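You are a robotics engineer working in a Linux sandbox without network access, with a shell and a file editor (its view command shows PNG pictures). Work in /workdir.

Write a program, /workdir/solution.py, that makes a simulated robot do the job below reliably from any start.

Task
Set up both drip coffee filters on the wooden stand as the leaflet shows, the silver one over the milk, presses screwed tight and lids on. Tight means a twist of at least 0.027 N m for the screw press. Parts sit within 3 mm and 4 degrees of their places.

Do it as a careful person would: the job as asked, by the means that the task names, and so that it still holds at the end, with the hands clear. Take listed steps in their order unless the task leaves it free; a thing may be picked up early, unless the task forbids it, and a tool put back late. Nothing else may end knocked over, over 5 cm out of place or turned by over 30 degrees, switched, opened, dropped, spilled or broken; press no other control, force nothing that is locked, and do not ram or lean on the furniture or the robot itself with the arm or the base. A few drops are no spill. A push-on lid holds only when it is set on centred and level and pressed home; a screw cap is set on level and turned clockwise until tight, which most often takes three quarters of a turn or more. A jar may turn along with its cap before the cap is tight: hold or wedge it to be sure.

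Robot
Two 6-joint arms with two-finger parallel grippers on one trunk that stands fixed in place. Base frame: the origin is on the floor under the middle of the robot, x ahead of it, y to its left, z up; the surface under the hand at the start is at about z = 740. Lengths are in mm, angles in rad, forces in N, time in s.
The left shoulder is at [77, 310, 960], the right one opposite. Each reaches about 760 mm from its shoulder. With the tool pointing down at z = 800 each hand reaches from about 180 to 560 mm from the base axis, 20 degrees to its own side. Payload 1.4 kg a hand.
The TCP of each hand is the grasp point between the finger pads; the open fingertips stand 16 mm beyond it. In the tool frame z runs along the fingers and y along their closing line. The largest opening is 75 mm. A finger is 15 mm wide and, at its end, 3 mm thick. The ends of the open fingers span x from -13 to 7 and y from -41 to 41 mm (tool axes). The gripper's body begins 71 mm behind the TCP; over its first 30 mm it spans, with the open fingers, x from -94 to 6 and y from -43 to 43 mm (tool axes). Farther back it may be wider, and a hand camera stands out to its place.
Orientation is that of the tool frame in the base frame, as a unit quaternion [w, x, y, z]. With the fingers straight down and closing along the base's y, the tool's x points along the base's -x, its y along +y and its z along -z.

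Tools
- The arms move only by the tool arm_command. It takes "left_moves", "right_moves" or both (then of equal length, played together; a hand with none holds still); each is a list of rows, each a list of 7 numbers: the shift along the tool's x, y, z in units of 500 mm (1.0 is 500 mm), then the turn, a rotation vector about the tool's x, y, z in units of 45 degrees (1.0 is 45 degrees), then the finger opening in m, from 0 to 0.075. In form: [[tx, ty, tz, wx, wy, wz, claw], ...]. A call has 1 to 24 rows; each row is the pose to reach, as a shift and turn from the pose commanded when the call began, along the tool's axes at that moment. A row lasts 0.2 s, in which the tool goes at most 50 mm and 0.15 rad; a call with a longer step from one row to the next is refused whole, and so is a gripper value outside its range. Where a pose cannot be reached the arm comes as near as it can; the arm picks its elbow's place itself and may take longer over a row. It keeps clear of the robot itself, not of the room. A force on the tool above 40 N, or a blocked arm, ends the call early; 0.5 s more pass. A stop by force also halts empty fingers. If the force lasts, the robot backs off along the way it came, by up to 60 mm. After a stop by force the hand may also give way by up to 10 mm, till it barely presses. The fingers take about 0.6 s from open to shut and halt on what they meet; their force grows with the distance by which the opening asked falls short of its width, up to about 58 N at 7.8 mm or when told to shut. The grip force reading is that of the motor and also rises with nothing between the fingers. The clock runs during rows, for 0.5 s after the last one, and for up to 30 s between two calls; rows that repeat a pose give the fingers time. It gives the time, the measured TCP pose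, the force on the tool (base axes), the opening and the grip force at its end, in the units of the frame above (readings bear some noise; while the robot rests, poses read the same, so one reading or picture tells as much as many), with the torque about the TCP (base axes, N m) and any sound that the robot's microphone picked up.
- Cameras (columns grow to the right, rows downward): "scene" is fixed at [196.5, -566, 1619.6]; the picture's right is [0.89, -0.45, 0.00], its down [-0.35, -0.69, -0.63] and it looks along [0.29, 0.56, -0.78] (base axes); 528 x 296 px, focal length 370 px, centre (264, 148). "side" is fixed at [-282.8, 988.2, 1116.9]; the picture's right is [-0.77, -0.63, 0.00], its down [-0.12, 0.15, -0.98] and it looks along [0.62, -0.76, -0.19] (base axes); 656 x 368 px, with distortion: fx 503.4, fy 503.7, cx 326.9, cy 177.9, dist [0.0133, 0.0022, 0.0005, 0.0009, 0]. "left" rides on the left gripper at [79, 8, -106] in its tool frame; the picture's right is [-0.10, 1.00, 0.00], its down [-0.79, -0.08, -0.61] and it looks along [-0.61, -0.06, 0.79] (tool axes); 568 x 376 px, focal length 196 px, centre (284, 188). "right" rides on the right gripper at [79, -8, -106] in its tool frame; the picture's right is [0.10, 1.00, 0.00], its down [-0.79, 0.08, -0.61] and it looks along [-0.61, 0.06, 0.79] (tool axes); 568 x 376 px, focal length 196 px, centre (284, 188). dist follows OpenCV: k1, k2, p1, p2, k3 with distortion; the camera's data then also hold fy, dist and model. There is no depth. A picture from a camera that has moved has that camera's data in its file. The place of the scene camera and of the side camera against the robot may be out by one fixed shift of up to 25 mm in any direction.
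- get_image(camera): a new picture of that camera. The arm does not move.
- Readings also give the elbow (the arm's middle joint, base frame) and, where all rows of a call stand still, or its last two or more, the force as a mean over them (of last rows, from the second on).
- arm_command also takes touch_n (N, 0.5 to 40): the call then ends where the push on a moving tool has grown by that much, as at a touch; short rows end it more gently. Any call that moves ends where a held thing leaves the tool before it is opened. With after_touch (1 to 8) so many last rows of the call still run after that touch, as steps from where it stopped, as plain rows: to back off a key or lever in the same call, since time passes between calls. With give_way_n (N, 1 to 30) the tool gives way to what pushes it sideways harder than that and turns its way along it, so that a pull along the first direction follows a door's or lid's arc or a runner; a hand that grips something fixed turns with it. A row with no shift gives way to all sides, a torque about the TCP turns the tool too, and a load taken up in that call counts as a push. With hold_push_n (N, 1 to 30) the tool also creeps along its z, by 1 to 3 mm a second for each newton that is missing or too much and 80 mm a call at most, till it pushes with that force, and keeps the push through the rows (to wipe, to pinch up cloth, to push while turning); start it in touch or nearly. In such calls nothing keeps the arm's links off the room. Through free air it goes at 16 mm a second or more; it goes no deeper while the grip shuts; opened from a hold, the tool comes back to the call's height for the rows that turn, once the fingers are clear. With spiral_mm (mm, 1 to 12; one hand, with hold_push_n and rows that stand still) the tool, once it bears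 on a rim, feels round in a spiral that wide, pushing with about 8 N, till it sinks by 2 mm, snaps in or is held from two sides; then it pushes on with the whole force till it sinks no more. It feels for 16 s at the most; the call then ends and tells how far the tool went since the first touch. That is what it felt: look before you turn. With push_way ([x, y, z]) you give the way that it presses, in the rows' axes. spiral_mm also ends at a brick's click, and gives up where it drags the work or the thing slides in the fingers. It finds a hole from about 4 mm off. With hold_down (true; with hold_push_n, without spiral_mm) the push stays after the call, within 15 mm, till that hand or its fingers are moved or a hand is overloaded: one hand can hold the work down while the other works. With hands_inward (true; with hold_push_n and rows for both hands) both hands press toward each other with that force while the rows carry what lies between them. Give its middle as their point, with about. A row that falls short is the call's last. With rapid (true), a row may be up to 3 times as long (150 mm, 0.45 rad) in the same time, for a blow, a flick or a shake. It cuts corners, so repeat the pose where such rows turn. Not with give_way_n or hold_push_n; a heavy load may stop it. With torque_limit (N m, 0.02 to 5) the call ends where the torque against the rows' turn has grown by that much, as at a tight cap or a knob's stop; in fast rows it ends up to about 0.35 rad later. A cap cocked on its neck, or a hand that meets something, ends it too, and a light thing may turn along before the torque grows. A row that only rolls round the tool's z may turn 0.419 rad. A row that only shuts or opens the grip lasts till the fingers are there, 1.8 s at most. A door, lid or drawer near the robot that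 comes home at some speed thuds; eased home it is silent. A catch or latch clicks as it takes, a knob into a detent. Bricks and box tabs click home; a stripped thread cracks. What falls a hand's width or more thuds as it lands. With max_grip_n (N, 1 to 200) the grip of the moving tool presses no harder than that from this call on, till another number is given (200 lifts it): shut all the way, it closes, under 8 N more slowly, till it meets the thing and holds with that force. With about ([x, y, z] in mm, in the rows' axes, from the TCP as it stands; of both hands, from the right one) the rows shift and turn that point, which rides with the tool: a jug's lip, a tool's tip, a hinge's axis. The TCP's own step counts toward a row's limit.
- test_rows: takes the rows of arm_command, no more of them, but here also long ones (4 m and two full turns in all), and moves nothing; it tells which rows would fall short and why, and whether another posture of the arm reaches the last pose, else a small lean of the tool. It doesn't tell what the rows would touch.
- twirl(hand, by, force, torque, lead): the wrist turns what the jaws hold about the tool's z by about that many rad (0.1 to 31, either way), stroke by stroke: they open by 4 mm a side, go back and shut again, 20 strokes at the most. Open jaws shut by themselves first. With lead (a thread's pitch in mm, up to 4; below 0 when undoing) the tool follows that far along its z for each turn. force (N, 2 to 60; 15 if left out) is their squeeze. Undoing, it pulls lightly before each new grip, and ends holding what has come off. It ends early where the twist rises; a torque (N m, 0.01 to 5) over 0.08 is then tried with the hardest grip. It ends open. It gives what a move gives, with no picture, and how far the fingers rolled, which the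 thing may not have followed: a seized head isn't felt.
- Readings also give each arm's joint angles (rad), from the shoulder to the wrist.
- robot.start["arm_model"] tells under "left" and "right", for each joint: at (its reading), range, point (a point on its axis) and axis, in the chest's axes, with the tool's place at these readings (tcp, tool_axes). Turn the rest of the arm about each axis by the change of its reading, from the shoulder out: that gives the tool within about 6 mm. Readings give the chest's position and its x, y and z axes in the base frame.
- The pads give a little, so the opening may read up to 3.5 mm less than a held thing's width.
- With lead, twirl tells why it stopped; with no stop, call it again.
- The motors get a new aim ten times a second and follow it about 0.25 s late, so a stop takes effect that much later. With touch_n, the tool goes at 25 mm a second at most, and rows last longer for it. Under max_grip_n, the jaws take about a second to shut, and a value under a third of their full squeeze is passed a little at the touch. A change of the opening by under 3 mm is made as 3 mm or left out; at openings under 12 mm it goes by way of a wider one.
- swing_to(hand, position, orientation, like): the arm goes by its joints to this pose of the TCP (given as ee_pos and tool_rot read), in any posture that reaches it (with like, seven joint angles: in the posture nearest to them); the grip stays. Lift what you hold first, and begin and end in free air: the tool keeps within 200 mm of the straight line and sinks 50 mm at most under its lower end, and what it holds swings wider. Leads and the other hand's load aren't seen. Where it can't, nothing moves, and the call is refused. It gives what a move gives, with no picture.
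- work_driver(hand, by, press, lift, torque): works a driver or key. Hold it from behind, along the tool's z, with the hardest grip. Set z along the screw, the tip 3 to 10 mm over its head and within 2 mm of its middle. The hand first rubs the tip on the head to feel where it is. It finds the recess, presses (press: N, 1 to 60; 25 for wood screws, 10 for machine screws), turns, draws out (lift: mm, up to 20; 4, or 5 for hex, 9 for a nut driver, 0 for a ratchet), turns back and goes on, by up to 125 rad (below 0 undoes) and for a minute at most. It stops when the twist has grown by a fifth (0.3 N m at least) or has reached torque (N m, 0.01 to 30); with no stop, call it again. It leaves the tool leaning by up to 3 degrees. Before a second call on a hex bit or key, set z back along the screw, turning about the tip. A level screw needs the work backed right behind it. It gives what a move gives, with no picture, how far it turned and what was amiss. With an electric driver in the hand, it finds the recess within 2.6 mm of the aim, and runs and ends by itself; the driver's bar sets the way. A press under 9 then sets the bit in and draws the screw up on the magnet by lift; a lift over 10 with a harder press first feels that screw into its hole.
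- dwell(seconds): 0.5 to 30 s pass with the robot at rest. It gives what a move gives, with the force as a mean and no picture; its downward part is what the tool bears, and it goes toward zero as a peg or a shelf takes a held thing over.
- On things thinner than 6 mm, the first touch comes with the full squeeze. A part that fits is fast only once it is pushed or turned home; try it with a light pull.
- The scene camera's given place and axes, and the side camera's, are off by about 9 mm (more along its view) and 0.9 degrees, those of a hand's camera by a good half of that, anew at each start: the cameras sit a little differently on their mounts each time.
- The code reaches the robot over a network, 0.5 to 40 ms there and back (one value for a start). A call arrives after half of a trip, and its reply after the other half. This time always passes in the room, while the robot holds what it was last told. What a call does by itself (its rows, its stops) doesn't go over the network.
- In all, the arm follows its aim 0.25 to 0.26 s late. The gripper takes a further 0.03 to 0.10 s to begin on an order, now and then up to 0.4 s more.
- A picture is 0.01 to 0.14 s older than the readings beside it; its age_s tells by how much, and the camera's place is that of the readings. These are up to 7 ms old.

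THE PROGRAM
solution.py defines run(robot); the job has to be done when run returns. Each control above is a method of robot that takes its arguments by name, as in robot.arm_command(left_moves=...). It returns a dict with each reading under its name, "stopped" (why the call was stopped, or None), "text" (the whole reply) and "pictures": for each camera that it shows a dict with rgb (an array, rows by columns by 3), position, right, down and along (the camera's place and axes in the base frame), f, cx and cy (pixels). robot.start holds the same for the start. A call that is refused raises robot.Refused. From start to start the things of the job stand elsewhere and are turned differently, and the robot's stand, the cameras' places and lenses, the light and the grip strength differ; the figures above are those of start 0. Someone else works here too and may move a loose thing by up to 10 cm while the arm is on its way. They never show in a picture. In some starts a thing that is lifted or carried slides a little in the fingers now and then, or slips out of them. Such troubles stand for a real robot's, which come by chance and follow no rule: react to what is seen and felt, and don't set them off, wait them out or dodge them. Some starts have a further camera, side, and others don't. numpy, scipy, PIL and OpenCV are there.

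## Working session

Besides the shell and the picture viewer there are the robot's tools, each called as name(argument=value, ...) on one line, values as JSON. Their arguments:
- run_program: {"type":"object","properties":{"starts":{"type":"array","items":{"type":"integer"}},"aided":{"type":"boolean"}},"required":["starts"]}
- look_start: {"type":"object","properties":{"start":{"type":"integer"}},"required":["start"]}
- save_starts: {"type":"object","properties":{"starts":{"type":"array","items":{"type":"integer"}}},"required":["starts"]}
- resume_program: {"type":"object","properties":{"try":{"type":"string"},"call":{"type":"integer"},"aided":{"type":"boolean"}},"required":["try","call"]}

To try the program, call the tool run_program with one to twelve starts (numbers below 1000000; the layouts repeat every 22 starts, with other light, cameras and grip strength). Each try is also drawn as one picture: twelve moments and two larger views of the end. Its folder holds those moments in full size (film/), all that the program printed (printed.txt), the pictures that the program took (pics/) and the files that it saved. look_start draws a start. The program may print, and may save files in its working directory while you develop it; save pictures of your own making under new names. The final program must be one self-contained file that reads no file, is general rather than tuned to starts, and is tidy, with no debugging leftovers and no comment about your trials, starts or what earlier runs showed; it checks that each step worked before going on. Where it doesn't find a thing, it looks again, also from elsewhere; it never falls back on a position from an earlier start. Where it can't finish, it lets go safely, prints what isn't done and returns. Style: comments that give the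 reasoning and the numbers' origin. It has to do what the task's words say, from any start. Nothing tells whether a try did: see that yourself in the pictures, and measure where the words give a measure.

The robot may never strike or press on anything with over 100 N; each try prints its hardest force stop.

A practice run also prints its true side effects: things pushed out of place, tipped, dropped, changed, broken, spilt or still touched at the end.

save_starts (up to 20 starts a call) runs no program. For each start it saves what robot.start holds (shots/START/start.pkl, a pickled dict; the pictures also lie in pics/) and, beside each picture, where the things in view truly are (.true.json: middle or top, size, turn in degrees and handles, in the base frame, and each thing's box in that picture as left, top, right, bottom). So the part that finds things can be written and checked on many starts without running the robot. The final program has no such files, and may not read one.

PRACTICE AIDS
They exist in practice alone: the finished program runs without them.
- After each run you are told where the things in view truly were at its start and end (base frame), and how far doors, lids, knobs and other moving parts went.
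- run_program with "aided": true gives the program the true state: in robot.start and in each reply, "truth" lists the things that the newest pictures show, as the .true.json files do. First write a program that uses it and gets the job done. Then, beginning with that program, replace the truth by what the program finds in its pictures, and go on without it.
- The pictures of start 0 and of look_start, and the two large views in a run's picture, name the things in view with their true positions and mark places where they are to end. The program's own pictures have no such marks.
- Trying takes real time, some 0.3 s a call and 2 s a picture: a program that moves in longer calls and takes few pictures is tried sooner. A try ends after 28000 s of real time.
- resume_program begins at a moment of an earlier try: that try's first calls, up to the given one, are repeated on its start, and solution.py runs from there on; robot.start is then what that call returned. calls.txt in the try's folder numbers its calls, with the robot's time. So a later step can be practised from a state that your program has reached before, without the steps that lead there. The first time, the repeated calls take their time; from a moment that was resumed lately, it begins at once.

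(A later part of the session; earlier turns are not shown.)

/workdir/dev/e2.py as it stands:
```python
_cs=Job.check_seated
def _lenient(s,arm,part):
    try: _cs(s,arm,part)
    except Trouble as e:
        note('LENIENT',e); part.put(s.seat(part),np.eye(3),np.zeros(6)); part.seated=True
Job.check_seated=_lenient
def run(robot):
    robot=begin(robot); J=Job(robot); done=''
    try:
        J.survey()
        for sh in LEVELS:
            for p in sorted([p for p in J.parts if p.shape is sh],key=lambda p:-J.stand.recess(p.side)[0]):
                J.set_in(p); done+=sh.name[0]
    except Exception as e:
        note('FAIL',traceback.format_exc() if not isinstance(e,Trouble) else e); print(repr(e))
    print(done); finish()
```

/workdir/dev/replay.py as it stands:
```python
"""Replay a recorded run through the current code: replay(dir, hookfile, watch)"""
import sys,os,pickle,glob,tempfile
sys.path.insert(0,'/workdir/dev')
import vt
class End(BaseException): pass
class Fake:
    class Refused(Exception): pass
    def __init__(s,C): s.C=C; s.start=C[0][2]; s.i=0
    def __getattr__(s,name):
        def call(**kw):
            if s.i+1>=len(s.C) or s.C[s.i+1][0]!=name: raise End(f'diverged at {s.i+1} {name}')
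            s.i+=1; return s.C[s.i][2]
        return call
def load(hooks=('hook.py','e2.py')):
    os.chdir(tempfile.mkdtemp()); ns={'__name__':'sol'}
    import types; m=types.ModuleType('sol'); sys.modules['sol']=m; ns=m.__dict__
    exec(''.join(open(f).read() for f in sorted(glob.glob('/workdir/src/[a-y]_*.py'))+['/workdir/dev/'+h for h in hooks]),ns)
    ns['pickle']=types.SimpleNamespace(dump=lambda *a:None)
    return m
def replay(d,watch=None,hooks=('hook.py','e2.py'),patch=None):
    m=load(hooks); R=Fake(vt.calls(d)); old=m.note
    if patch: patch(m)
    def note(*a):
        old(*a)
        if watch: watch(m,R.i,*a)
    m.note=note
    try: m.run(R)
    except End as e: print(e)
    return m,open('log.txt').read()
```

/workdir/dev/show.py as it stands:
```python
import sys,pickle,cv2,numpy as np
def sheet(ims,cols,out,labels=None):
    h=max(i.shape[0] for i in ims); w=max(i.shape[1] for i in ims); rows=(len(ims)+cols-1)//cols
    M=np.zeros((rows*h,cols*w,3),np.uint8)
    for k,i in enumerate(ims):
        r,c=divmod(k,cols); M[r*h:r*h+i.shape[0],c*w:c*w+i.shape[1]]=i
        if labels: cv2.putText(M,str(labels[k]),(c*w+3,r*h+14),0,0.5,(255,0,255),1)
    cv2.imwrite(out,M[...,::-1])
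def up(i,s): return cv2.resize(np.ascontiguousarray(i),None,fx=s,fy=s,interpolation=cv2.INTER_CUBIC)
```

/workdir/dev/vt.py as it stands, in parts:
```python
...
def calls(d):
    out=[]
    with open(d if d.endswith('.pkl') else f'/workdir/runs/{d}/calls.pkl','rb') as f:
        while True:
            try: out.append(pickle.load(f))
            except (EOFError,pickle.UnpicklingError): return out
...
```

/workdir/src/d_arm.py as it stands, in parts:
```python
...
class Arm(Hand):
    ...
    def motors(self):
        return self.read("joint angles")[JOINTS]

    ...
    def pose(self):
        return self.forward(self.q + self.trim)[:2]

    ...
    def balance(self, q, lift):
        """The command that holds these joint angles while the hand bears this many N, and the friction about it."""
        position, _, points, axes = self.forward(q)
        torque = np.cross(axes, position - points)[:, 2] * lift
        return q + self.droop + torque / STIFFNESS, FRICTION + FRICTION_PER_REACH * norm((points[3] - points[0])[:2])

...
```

```bash
cd /workdir && cat > dev/lg.sh <<'EOF'
#!/bin/bash
# lg.sh run_start from [to]  : compact log
awk -v a=${2:-0} -v b=${3:-9999} '$1+0>=a && $1+0<=b' /workdir/runs/$1/log.txt | grep -v " route [01] \| width \| pool " | sed -e 's/ trim \[[^]]*\]//' -e 's/pad(ahead,side,h) //' -e 's/\[ */[/g; s/ *\]/]/g; s/  */ /g' -e "s/filter's //g" | cut -c1-${W:-130}
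EOF
chmod +x dev/lg.sh; dev/lg.sh 019_start13 93; dev/lg.sh 019_start12 115; dev/lg.sh 019_start1 85
```

```text
96 143s sight a0.70 [-0.1 -1.2 1.8] t0/0
98 145s sight a0.68 [0.2 -1. 2.] t0/0
100 147s sight a0.60 [0.3 -1.1 2.1] t1/0
100 147s grasp miss [1. 2.4 0.3]
103 150s sight a0.62 [0.3 -1.3 2.2] t1/0
103 150s grasp miss [-0.4 0.3 -1.1]
107 154s hold a0.65 [0.5 0.6 15.7] tilt 50.1 0.1 [0.2 -1.7 3.7] t1/0
110 160s hold a0.61 [0.5 0.7 15.7] tilt 50.0 0.2 [-0.3 0.3 2.2] t0/0
110 160s seat rel [3.4 -2.1 32.4] true [3. -2. 31.] t0.8/0 a 0.61 0.60 F [-0.8 -0.3 0.]
112 162s hold a0.61 [0.6 0.5 15.7] tilt 50.0 0.3 [0.1 0.4 2.2] t0/1
112 162s seat rel [2.8 -1.7 13.3] true [1.7 -1.4 12.] t0.4/1 a 0.55 0.64 F [-0.8 -0.2 -0.8]
115 165s hold a0.62 [1. 0.4 15.7] tilt 50.1 0.3 [-0.6 0.6 1.9] t0/1
115 165s seat rel [1.3 -0. 11.] true [0.9 0.4 9.] t0.4/1 a 0.55 0.66 F [-0.8 -0.1 0.2]
117 166s hold a0.55 [1.2 0.2 15.5] tilt 49.4 0.2 [-1.1 1.3 2.1] t1/0
117 166s seat rel [1.9 0.2 1.5] true [2.2 -0.1 -0.] t1.0/0 a 0.59 0.66 F [-1.3 0.1 1.6]
121 171s seated rel [1.7 0.7 0.5] true [0. 0. -0.] t0.5/0 a 0.61 0.75 0.76 F [1.4 -0.5 0.1]
121 171s plan red saucer [(0.1, 0.2, 'left', 30), (0.1, 0.2, 'left', 30), (0.1, 0.2, 'left', 30)]
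123 174s sight a0.76 [-0. 1.6 0.7] t0/0
125 176s sight a0.70 [-0.5 1.8 1.2] t0/0
127 178s sight a0.64 [0.8 1.9 0.3] t0/0
127 178s grasp miss [-0.8 -0.2 0.]
131 182s hold a0.72 [-0.2 0.4 16.6] tilt 31.1 -0.6 [1. 0.8 2.] t0/0
134 188s hold a0.72 [-0.1 0.4 16.9] tilt 30.1 -0.4 [0.7 -0.6 0.7] t1/1
134 188s seat rel [2.3 0.1 29.4] true [0.8 0.6 28.] t1.4/1 a 0.60 0.76 F [-0.9 -0.3 0.8]
136 190s hold a0.76 [-0. 0.4 16.8] tilt 30.0 -0.4 [0.6 -0.8 1.] t0/0
136 190s seat rel [0.3 1.4 7.7] true [-1.2 1.6 7.] t0.1/0 a 0.64 0.82 F [-0.7 0.3 0.6]
138 192s hold a0.74 [-0. 0.4 16.9] tilt 29.9 -0.5 [-0.5 -1.4 0.6] t0/0
138 192s seat rel [1.5 0.5 0.3] true [0.2 1.4 0.] t0.5/0 a 0.63 0.84 F [-0.2 0.3 1.4]
142 196s seated rel [0.6 0.5 -0.8] true [0.2 1.4 0.] t0.2/0 a 0.60 0.51 0.76 F [-0.2 -0.5 -0.4]
142 196s plan silver chamber [(0.5, 0.7, 'left', 35), (0.1, 2.8, 'left', 30), (0.5, 0.7, 'left', 35)]
144 200s sight a0.75 [-0.4 2.5 1.4] t0/0
146 202s sight a0.72 [-0.8 2.4 2.] t0/0
148 204s sight a0.75 [-0.7 2.5 2.1] t0/0
148 204s grasp miss [-0.5 -0.7 0.2]
152 208s hold a0.86 [2.3 0.2 36.4] tilt 34.9 -0.1 [-0.6 3.1 3.] t0/0
155 215s hold a0.86 [3.3 0.1 35.7] tilt 33.6 0.0 [-0.6 0.1 3.5] t1/0
155 215s seat rel [-0.6 -1.8 28.4] true [-0.5 -1.3 27.] t1.6/0 a 0.62 0.90 0.72 F [1.3 0.4 0.6]
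157 218s hold a0.83 [3.4 0.1 35.6] tilt 33.7 0.1 [-0.6 0.9 2.8] t0/2
157 218s seat rel [0.5 0.3 12.2] true [1.8 0.8 10.] t0.0/2 a 0.65 0.87 0.68 F [-2.6 0.5 -0.5]
159 220s hold a0.70 [4.2 0.3 36.2] tilt 34.9 -0.1 [-1.9 0.4 1.7] t0/1
159 220s seat rel [-0.5 0.1 1.2] true [1.8 0.8 -0.] t1.0/1 a 0.62 0.86 0.66 F [-1.1 -0.2 2.]
163 225s seated rel [0.8 -0.2 1.3] true [1.3 -0.5 -0.] t0.9/0 a 0.66 0.89 0.66 0.82 F [0.3 0.2 -0.1]
163 225s plan red chamber [(1.1, 1.2, 'right', 40), (1.1, 1.2, 'right', 40), (10.4, 0.2, 'right', 30)]
166 234s sight a0.80 [0.2 -2.9 2.] t1/0
168 235s sight a0.90 [1.3 -3.4 2.] t0/0
170 237s sight a0.88 [1.3 -3.4 2.4] t0/0
170 237s grasp miss [1.1 1. -1.4]
174 241s hold a0.87 [2.1 -0.5 35.1] tilt 40.7 0.1 [1.8 -4. 4.8] t0/1
177 248s hold a0.87 [2.1 -0.7 34.9] tilt 40.4 0.0 [0.1 1.2 1.5] t0/0
177 248s seat rel [0.5 0.8 33.5] true [-0.8 0.5 33.] t0.2/0 a 0.69 0.70 0.76 F [0.7 -0.8 -0.4]
179 251s hold a0.90 [2.8 -0.6 34.8] tilt 40.5 -0.0 [-0.6 -0.1 1.9] t0/0
179 251s seat rel [0.6 -0.8 11.6] true [0.8 -0.5 11.] t0.1/0 a 0.76 0.77 0.73 F [1.1 0.7 0.2]
181 253s hold a0.71 [2.6 -0.5 34.8] tilt 40.7 -0.1 [-0.2 -0.4 1.6] t0/0
181 253s seat rel [0.9 0.1 0.7] true [1.4 0.3 0.] t0.2/0 a 0.75 0.75 0.72 F [-0.1 -0.8 0.9]
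185 258s seated rel [0.2 -0. 1.4] true [1.4 0.3 0.] t0.5/0 a 0.68 0.63 0.78 0.81 F [0.2 0.9 -0.5]
185 258s plan silver press [(0.5, 0.7, 'left', 35), (0.1, 4.6, 'left', 30), (0.5, 0.7, 'left', 35)]
188 267s sight a0.79 [5.4 2.6 -0.3] t0/0
190 269s sight a0.72 [4.2 2.4 0.5] t1/0
192 270s sight a0.68 [3.4 2.4 1.4] t1/0
192 270s grasp miss [0.6 0.6 -0.9]
196 275s hold a0.78 [2.5 0.7 29.] tilt 35.1 0.3 [2.7 2.3 2.7] t1/0
199 283s hold a0.78 [6. 0.2 27.9] tilt 33.2 0.4 [0.4 2.5 2.6] t2/2
199 283s seat rel [-2.2 -2.1 52.4] true [-2.3 -2.1 52.] t2.0/2 a 0.66 0.78 0.67 0.83 F [2. -1.5 0.]
201 285s hold a0.85 [6.7 0.5 27.5] tilt 33.2 0.3 [-0.6 1.7 2.6] t0/1
201 285s seat rel [0.9 -0.9 35.1] true [2.2 -0.1 34.] t0.1/1 a 0.62 0.67 0.67 0.82 F [0.8 -0.8 1.]
203 288s hold a0.41 [13.5 0.1 42.7] tilt 48.1 0.7 [-14. 9. -10.7] t13/11
203 288s seat rel [-15.3 -1. -5.2] true [0. 0. 4.] t13.9/11 a 0.31 0.81 0.42 0.45 F [-0.4 -0.2 3.3]
207 292s seated rel [0.3 0.1 -0.2] true [0. 0. -0.] t0.4/0 a 0.60 0.67 0.67 0.71 0.71 F [0.7 -0.6 -1.]
207 292s plan red press [(0.1, 0.2, 'right', 30), (0.1, 0.2, 'right', 30), (0.1, 0.2, 'right', 30)]
210 300s sight a0.92 [0.7 -2.3 1.] t0/0
212 302s sight a0.89 [0.4 -2.6 1.5] t0/0
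214 304s sight a0.88 [0.2 -2.7 1.7] t0/0
214 304s grasp miss [0.3 -0. 0.8]
218 309s hold a0.90 [-0.7 -0.6 29.9] tilt 29.9 0.1 [1.7 -2.9 2.4] t0/0
221 318s hold a0.82 [0.3 -0.8 29.4] tilt 29.6 0.0 [-0.8 -0.1 1.4] t0/0
221 318s seat rel [-0.4 3.5 53.7] true [-1.4 3.3 53.] t0.7/0 a 0.72 0.81 0.79 0.77 F [-1.6 -1.5 -0.5]
223 321s hold a0.86 [-1.4 -0.6 29.1] tilt 31.5 -0.2 [0.3 1.1 0.8] t2/1
223 321s seat rel [-0.3 -2.1 31.] true [-1.1 -1.7 31.] t2.0/1 a 0.75 0.68 0.79 0.83 F [-2.2 -0.9 -1.]
226 324s hold a0.84 [-1.7 -0.4 29.4] tilt 31.7 -0.4 [0.6 1.3 2.8] t0/2
226 324s seat rel [0.3 -1.8 33.2] true [-1.1 -1.7 32.] t0.1/2 a 0.75 0.66 0.79 0.77 F [2.8 1.5 -0.4]
229 327s hold a0.87 [0.3 -0.5 29.3] tilt 29.9 -0.4 [-0.1 -1. 1.9] t1/2
229 327s seat rel [-1.2 1.3 35.7] true [-1.1 1.9 35.] t1.9/2 a 0.72 0.64 0.80 0.78 F [-1.8 -0.9 -0.4]
232 330s hold a0.79 [0.5 -0.4 29.1] tilt 28.4 -0.3 [-0.4 -0.2 0.6] t1/0
232 330s seat rel [1.6 -2.1 35.1] true [1.1 -1.9 35.] t1.7/0 a 0.75 0.75 0.79 0.82 F [-1.2 -1.6 -0.5]
235 333s hold a0.83 [-0.1 -0.6 29.7] tilt 28.9 -0.1 [0.3 0.3 1.4] t0/2
235 333s seat rel [-0.8 1.4 32.5] true [-1.1 1.9 32.] t1.0/2 a 0.74 0.78 0.80 0.77 F [0.3 -0.2 -0.3]
238 337s hold a0.81 [0.7 -0.5 28.9] tilt 29.9 -0.1 [-1.1 0.3 3.] t0/1
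238 337s seat rel [-1.7 -2.4 35.1] true [-1.1 -1.7 34.] t0.8/1 a 0.76 0.78 0.79 0.74 F [2.1 1.3 -0.1]
241 340s hold a0.85 [-1.3 -0.3 28.9] tilt 31.7 -0.3 [0.3 0.5 2.] t2/0
241 340s seat rel [-0.8 1.2 32.6] true [-1.1 1.9 32.] t2.1/0 a 0.76 0.72 0.79 0.79 F [0.6 0.6 0.3]
243 343s hold a0.18 [0.2 -0.3 22.9] tilt -2.6 -1.2 [2.4 2.1 9.] t34/2
243 343s FAIL the red press isn't to be seen in the hand
117 169s seated rel [1.1 0.6 0.4] true [0.4 0.9 -0.] t0.6/0 a 0.72 0.77 0.89 F [0.7 0.1 -0.3]
117 169s plan silver saucer [(0.1, 0.2, 'right', 30), (0.1, 0.2, 'right', 30), (inf, 0.2, 'left', 30)]
119 172s sight a0.80 [1.3 -1.4 1.1] t0/0
121 174s sight a0.83 [0.9 -1.4 1.3] t0/0
123 176s sight a0.78 [1. -1.3 1.4] t0/0
123 176s grasp miss [-1.6 -0. -2.]
126 178s sight a0.78 [1. -1.2 1.3] t0/0
126 178s grasp miss [1.7 -0.3 1.7]
129 181s sight a0.75 [1.1 -1.3 1.3] t0/0
129 181s grasp miss [1.4 1.4 2.2]
132 184s sight a0.78 [1.1 -1.3 1.3] t0/0
132 184s grasp miss [1.8 -1. 1.6]
133 185s FAIL the fingers didn't come to the silver saucer
87 131s seated rel [-0. -0.4 -0.2] true [-0.2 -0.9 -0.] t0.3/0 a 0.74 0.77 F [-0.2 0. -0.9]
87 131s plan silver saucer [(1.8, 1.2, 'left', 40), (0.1, inf, 'right', 10), (7.2, 0.2, 'left', 30)]
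91 142s sight a0.78 [-2.6 -1.3 1.8] t16/17
93 144s sight a0.73 [-2.7 -0.7 2.2] t16/17
95 146s sight a0.80 [-2.7 -0.8 2.3] t16/17
95 146s grasp miss [0. 1.8 -0.5]
99 150s hold a0.76 [-1.9 0.4 17.5] tilt 39.6 0.4 [-1.9 -2.1 4.1] t16/16
100 152s FAIL the left arm was stopped: stopped in row 5 (left hand): the held thing left the tool; the commanded pose is now the 
```

```bash
cd /workdir/dev && cat > t13.py <<'EOF'
from vt import *
def pic(C,i): return list(C[i][2]['pictures'].values())[0]['rgb']
C=calls('019_start13'); ims=[pic(C,i)[60:220,200:380] for i in (201,203,207,241,243)]
C=calls('019_start14'); ims+=[pic(C,i)[60:220,200:380] for i in (212,)]
sheet([up(i,3) for i in ims],3,'/workdir/pics/a.png')
C=calls('019_start1')
for i in (98,100): print(C[i][2]['time_s'],C[i][2]['left_ee_pos'],C[i][2]['left_grip_width'],C[i][2].get('text','')[:200])
print(np.array(C[100][1]['left_moves'])[:6,:3]*500)
EOF
python t13.py; ./lg.sh 019_start14 195
```

```text
150.2 [422.7, -222.6, 807.2] 57.9 
151.7 [424.1, -224.3, 886.4] 46.5 time_s: 151.7
left_ee_pos: [424.1, -224.3, 886.4]
left_tool_rot: [0.445, 0.527, 0.715, -0.116]
left_contact_force: [0.1, -1.0, -0.8]
left_wrist_torque: [-0.02, 0.0, -0.02]
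left_grip_width: 46.5
left_g
[[ -7.4   2.9  -5. ]
 [-18.7   7.5 -13.7]
 [-32.5  13.1 -24.4]
 [-47.7  19.2 -36.2]
 [-62.9  25.4 -48. ]
 [-76.7  31.  -58.7]]
195 270s sight a0.86 [4.5 -6.8 0.4] t0/0
197 271s sight a0.85 [4.5 -7. 0.8] t0/0
197 271s grasp miss [1. 0. 2.1]
200 274s sight a0.85 [4.4 -7.1 1.] t0/0
200 274s grasp miss [0.2 0.3 0.8]
204 278s hold a0.87 [-0.5 -0.3 28.7] tilt 41.2 0.0 [5. -7.2 2.6] t2/0
204 278s route 17 1060
208 290s hold a0.83 [-0.2 -0.3 28.7] tilt 41.4 0.0 [4.7 1.4 0.9] t0/2
208 290s seat rel [-1. 2.9 52.7] true [-4.4 2.4 52.] t0.5/2 a 0.71 0.74 0.77 0.84 F [0.4 0. 0.6]
210 292s hold a0.78 [1. 0. 28.8] tilt 40.4 -0.3 [3.6 0.8 1.1] t1/2
210 292s seat rel [-0.4 0.8 36.3] true [-3.1 0.6 35.] t1.3/2 a 0.70 0.62 0.75 0.82 F [-0.3 0.3 0.3]
212 295s hold a0.21 [3.5 0.6 41.1] tilt 40.3 -0.7 [2. -0.4 -11.4] t1/1
212 295s FAIL the red press isn't to be seen in the hand
```

View /workdir/pics/a.png

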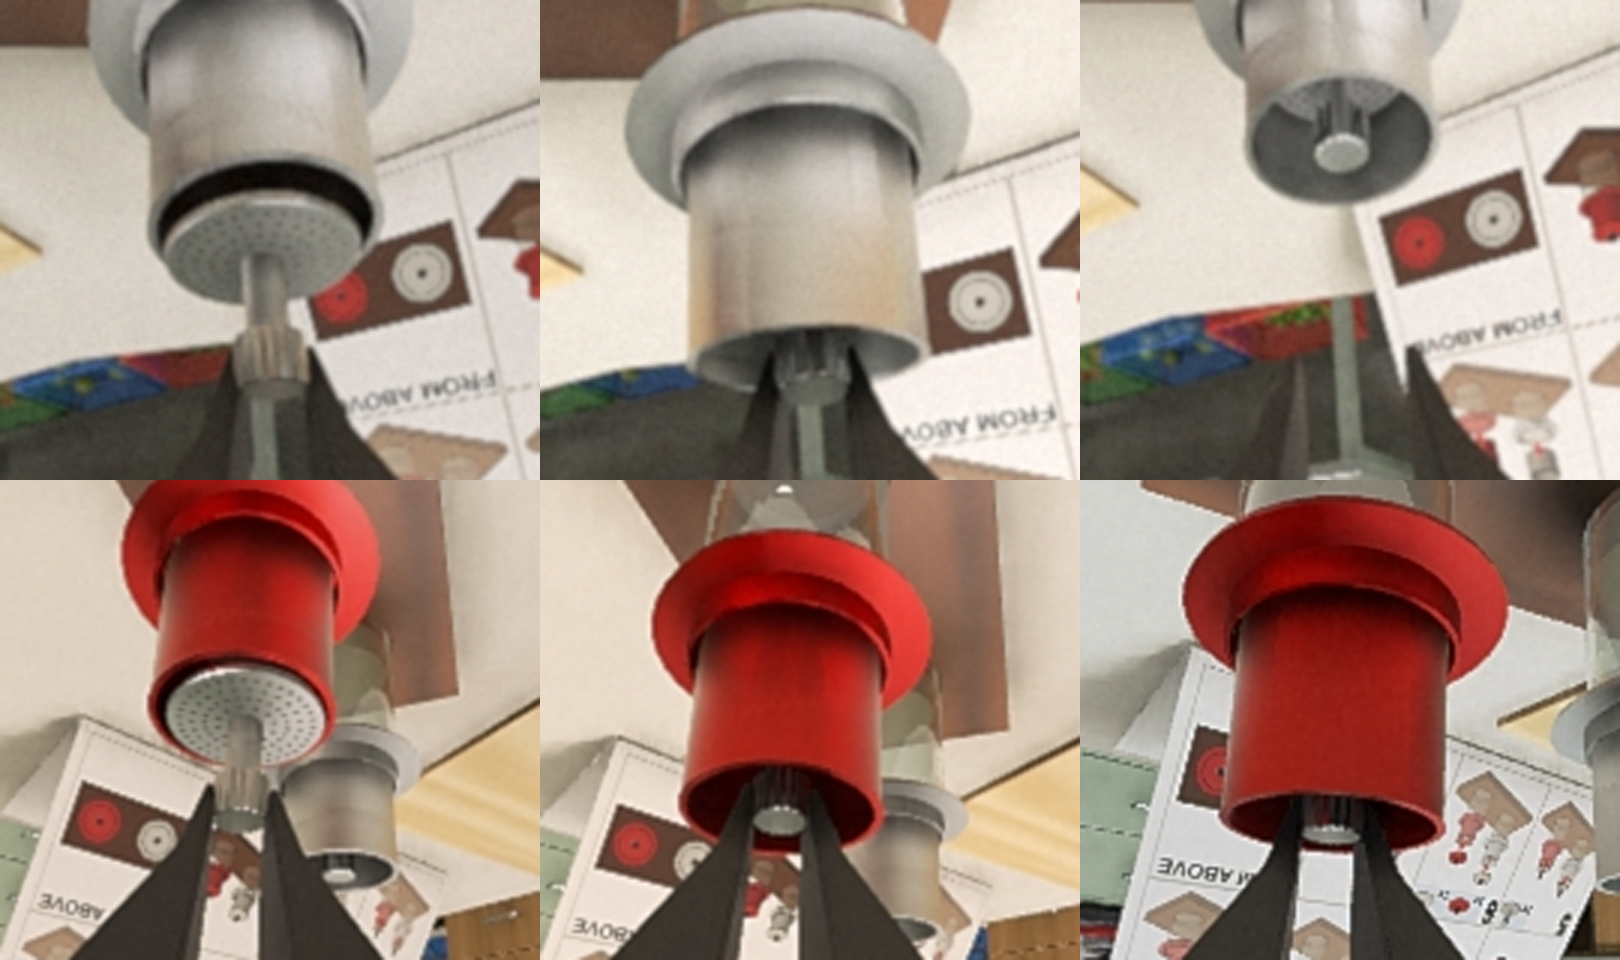

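```bash
cd /workdir/dev && cat > t16.py <<'EOF'
from replay import *
import numpy as np
rows=[]
def patch(m):
    old=m.Arm.send
    def send(s,commands,turned_at=None,**k):
        before=s.motors.copy(); c0=s.command.copy(); d=s.droop.copy(); f=sys._getframe(1).f_locals
        old(s,commands,turned_at,**k)
        rows.append(dict(s=S,n=s.robot.n,arm=s.name,before=before,c0=c0,cmd=np.array(commands),after=s.motors.copy(),droop=d,held=s.held and s.held.shape.name,
            q=f.get('q'),way=f.get('way'),run=f.get('run'),free=f.get('free'),fr=f.get('friction'),link=s.q.copy(),pos=s.pose[0],lift=s.lift,opening=s.opening))
    m.Arm.send=send
for S in sys.argv[2:]: replay(S,patch=patch)
pickle.dump(rows,open('/workdir/dev/'+sys.argv[1],'wb'))
EOF
(python t16.py f1.pkl 019_start13 019_start1 & python t16.py f2.pkl 019_start14 019_start12; wait) >/dev/null
cat > t17.py <<'EOF'
import pickle,numpy as np
np.set_printoptions(precision=1,suppress=True,linewidth=200,sign=' ')
R=pickle.load(open('f1.pkl','rb'))+pickle.load(open('f2.pkl','rb'))
R=[r for r in R if r['q'] is not None and r['free'] and r['n']>42]
for j in range(6):
    o='j%d'%j
    for w in(1,-1):
        for lo,hi in((0,.006),(.006,.02),(.02,.08),(.08,9)):
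            e=np.array([(r['cmd'][-1][j]-r['after'][j])*1e3 for r in R if r['way'][j]==w and lo<r['run'][j]<=hi])
            o+=' | %+5.1f~%3.1f(%2d)'%(e.mean(),e.std(),len(e)) if len(e) else ' |      -       '
    print(o)
for s,a,b in(('019_start12',119,133),('019_start13',220,243)):
    for r in R:
        if r['s']==s and a<=r['n']<=b: print(r['n'],len(r['cmd']),'want',(r['q']-r['before'])*1e3,'miss',(r['link']-r['q'])*1e3,'lag',(r['cmd'][-1]-r['after'])*1e3)
EOF
python t17.py
```

```text
j0 |  +3.4~1.8(28) |      -        |      -        |  +2.9~2.5(35) |  -3.7~1.8(49) |  -4.4~1.5( 6) |  -2.9~0.0( 1) |  -3.6~3.6(20)
j1 |  +7.1~4.3(13) |  +9.8~6.0( 9) |  +9.4~4.8(63) | +12.4~4.3(53) | -16.8~6.0(10) | -19.8~7.4(16) | -21.7~6.7(27) | -14.6~2.1(18)
j2 |  +3.5~3.7( 8) |  +1.4~5.0(18) |  +2.8~5.3(33) |  +1.3~7.3(23) |  -4.8~4.7(18) |  -7.5~5.5(34) |  -9.5~6.0(46) |  -8.9~5.6(32)
j3 | -16.3~15.2( 2) |  -3.2~8.4(18) |  -4.3~7.6(36) |  +7.2~4.9(34) |  -0.2~2.5( 2) |  -8.2~6.9(16) | -11.9~10.3(47) | -10.6~10.0(58)
j4 |  +3.8~1.9(30) |  +4.0~2.4(13) |  +4.7~2.9(13) |  +6.0~3.1(20) |  -4.1~1.9(42) |  -5.2~4.1(18) |  -3.5~2.8( 4) |  -3.2~2.8( 2)
j5 |  +4.5~2.2(35) |  +0.4~1.5( 4) |  +3.1~3.7( 3) |  +4.7~2.1(15) |  -2.8~2.3(44) |  -3.6~3.2(11) |  -3.9~1.6( 8) |  -5.3~2.4(16)
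120 7 want [   0.4  149.1    2.7 -154.1    0.9   -1.6] miss [-3.2 -1.1 -7.7 14.5  0.4 -4. ] lag [ -1.7   9.1   5.5 -19.2   3.1   0.5]
122 6 want [  5.7  61.6   5.  -76.7  -1.2   4.6] miss [ 1.1  3.4  2.   0.1  0.5  1. ] lag [  1.2   5.2  10.6 -12.1  -2.7   5.5]
124 4 want [ -3.2 -28.3   5.6  15.   -1.9  -1. ] miss [-0.6  2.3  8.4 -9.4 -1.4 -0.6] lag [ -4.3 -18.    3.2   6.6  -5.1   2.5]
125 4 want [  2.8  22.  -13.6 -10.1   2.1   1. ] miss [-0.6 -3.   0.6 -5.5 -0.8 -0.6] lag [ 1.5  8.8 -4.2 -1.8  4.3  2.5]
127 4 want [  3.4 -22.    6.9  21.7  -0.9   1.5] miss [ 0.4  1.   0.1 -1.1 -1.4  0.1] lag [  1.8 -16.4   7.1   5.8   0.7   6.4]
128 4 want [ -2.6  23.3  -5.3 -18.3   2.1  -0.5] miss [ 0.4 -2.3 -4.7  2.7  2.2  0.1] lag [-2.   9.1  0.8 -6.7  1.4  1. ]
130 4 want [ -3.1 -22.   10.6  15.6  -2.7  -1. ] miss [-1.7  3.  -1.6  0.  -3.6  0.6] lag [ -3.2 -17.7  11.1   3.8  -2.9   0.5]
131 4 want [  3.9  21.4  -3.6 -19.5   4.3  -1. ] miss [-1.1 -2.4 -2.4 -1.1  2.   0.6] lag [ 3.4  8.8  1.6 -4.3  1.6  0.5]
133 4 want [ -0.1 -22.8   8.5  19.5  -3.   -1. ] miss [-2.1 -0.2  7.5 -3.9 -3.3  0.6] lag [  4.3 -14.8   2.7   8.3  -3.2   0.5]
220 29 want [ 585.   -99.3 -412.2  520.2   -7.4    4.2] miss [ 4.8 -6.7  7.2 -6.8 -5.9 -1.8] lag [-0.8 -9.1 -3.9 -2.9  0.  -3.8]
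222 6 want [ -6.   14.5  50.3 -52.4   9.    4.4] miss [ -2.8   1.5  12.7 -11.2   1.3   0.2] lag [ -2.7  10.6 -13.    5.    5.7   4.2]
224 5 want [  2.   -0.9 -38.2  39.5  -0.8  -0.6] miss [ 0.2 -3.1 -6.8  7.1 -0.5  0.2] lag [  0.  -10.1 -10.9   1.5   2.6  -1.2]
225 5 want [   7.1  -39.9  116.3 -109.4    4.    -1.2] miss [-2.3 -2.1  2.7 -7.2  4.3  2.8] lag [  3.9 -10.9  -6.    2.8   2.1  -3.9]
227 4 want [ -2.4  -2.  -28.   30.3  -0.8  -0.5] miss [  0.2   2.  -11.    9.3   0.1  -1.1] lag [ -0.2 -13.9  -4.7  -0.9   0.7   0.8]
228 5 want [  4.6  -4.   42.  -39.    0.1  -0.9] miss [ 0.2 -1.  -0.  -0.6 -0.8 -5.7] lag [  2.6 -10.9   0.8  -4.9   1.5   0. ]
230 4 want [ -2.3  -1.3 -18.8  20.5  -0.7   0.3] miss [ 0.1 -3.7  1.8 -1.9  0.   0.1] lag [ -1.1  -8.2 -12.    5.9   0.7  -0.3]
231 5 want [ -2.6  48.5 -58.1  46.6   0.7   3.3] miss [-2.2  1.5 -6.9  4.   1.6  1.3] lag [-2.2 10.9 -4.2  1.2  4.8  3.1]
233 4 want [  2.1  -0.5 -22.6  22.6  -0.7  -0.5] miss [ 0.1  0.5 -3.4  5.   0.   0.1] lag [-0.7 -1.1 -4.2 -1.8  1.7 -1.2]
234 4 want [  2.   27.8 -25.   24.   -5.3  -0.6] miss [  2.8   9.2 -10.   10.6  -1.    0.2] lag [-0.   2.6  4.2 -9.7 -2.6 -1.3]
236 4 want [ -2.4   0.6 -34.9  33.8   0.6  -0.6] miss [ 0.2 -4.6  3.9 -3.2 -1.9  0.2] lag [ 0.8 -0.5 -4.8 -1.1  4.6 -1.2]
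237 4 want [ -1.7 -17.6  66.  -62.2   0.8  -0.8] miss [-1.1 -8.4  7.  -7.4  1.5  0.2] lag [-3.4 -9.1  1.2 -4.6 -0.3 -0.5]
239 4 want [  2.1  -0.2 -23.   23.6  -0.7   0.3] miss [ 0.1  2.2 -3.   2.   0.   0.1] lag [-0.7 -3.2 -3.3 -1.2  2.2 -0.3]
240 4 want [  3.9 -12.4  51.6 -54.   -1.    2.9] miss [-1.1  0.4  5.4  0.4 -4.3  3.7] lag [  3.9 -13.6   0.8  -9.9   1.2   0.6]
```

```bash
cd /workdir/dev && cat t12.py | head -40; cat base2.py | sed -n 1,5p >/dev/null; sed -n 1,60p exp2.py
```

```text
exec(open('/workdir/dev/vt.py').read())
def world(s,side_lean=True):
    class R: start=start(s)
    J=Job(R); T=truth(s)
    t=[t for t in T if 'stand' in t['name']][0]; J.stand=Stand(t['centre'][:2],np.radians(t['yaw']%180))
    B=[t for t in T if 'board' in t['name']]; yb=[b['centre'][1] for b in B if b['centre'][1]<0][0]
    tr=[t['centre'][1] for t in T if 'trug' in t['name']] or [-567]
    J.clutter=[Box([585,tr[0]],0,np.array([150,117.5])+2-i,top) for i,top in ((0,825),(25,860))]
    for t in T:
        for k,sh in SH.items():
            if k in t['name']:
                c=np.array(t['centre']); sil=c[1]>0 if sh is PRESS else 'silver' in t['name'] or 'milk' in t['name']
                p=[p for p in J.parts if p.shape is sh and (p.side>0)==sil][0]; ax=UP
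                if t['tilt']>3:
                    b=min(B,key=lambda b:norm(c-b['centre'])); Rb=rot(UP*np.radians(b['yaw'])); l=(c-b['centre'])@Rb/[130,125,1e9]; d=Rb[:,abs(l).argmax()]*np.sign(l[abs(l).argmax()])
                    ax=UP*np.cos(np.radians(t['tilt']))+d*np.sin(np.radians(t['tilt']))
                p.put(c-ax*sh.height/2,leaning(ax),np.zeros(6))
    return J
if __name__=='__main__':
  for s in range(22):
    J=world(s); o=''; t0=time.time()
    for sh in LEVELS:
        for p in sorted([p for p in J.parts if p.shape is sh],key=lambda p:-J.stand.recess(p.side)[0]):
            o+=' '+sh.name[0].upper()
            for k in range(3):
                NOTES.clear()
                try: a,tilt,yaw,spot=J.plan(p)
                except Trouble as e: o+='FAIL'; break
                d,tk,gv=NOTES[0][2]
                if spot is None: o+='%s%d:%.0f/%.0f'%(a.name[0],tilt,d[0],d[1]); break
                o+='%s%d:%.0f>'%(a.name[0],tilt,tk[0]); p.put(spot,np.eye(3),np.zeros(6))
            p.put(J.seat(p),np.eye(3),np.zeros(6)); p.seated=True
    print(s,o,'%.0fs'%(time.time()-t0))
def get(rep,name,near):
    c=[t for t in rep['truth'] if name in t['name']]
    return min(c,key=lambda t:np.linalg.norm(np.array(t['centre'][:2])-near[:2]))
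def st(A):
    p=get(A.last,'press',A.p); c=get(A.last,'red filter chamber',A.p)
    print('    press',p['centre'],p['yaw'],p['tilt'],p['foot_top_z'],'chamber',c['centre'],c['yaw'],c['tilt'],'rel',(p['yaw']-c['yaw'])%360,'Tz',A.last['right_wrist_torque'][2],'F',A.last['right_contact_force'],'err',A.pose()[0]-A.p,A.last['text'].split('chest axes')[1][55:])
def run(robot):
  try:
    pass
    if 'arm_model' not in robot.start: robot.start['arm_model']=pickle.load(open('/workdir/shots/0/start.pkl','rb'))['arm_model']
    A=Arm(robot,'right',[-0.44,-0.4,0.24,-0.02,-0.69,-0.88],[-1.9,1.5,-1.7]); A.w=0.024; A.verbose=False
    p,R=A.C.fk(A.q); q=Rot.from_matrix(R).as_quat()
    r=robot.swing_to(hand='right',position=[float(x) for x in p],orientation=[float(x) for x in np.roll(q,1)]); A.last=r; print(r['right_ee_pos'],p,r['stopped'])
    c=np.array([389,-148.5,796.]); A.snap()
    A.go(c+[0,0,30],ori(25+50,15)); A.go(c,speed=8)
    for k in range(12):
        A.grip(0,max_grip_n=20); A.go(F=[0,0,-9],n=3,learn=False); st(A)
        for y in (25,-25):
            A.go(None,ori(y,15),learn=False); st(A)
        A.go(F=[0,0,0],n=3,learn=False)
        A.grip(0.024); A.go(None,ori(75,15),learn=False)
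  finally: save()
```

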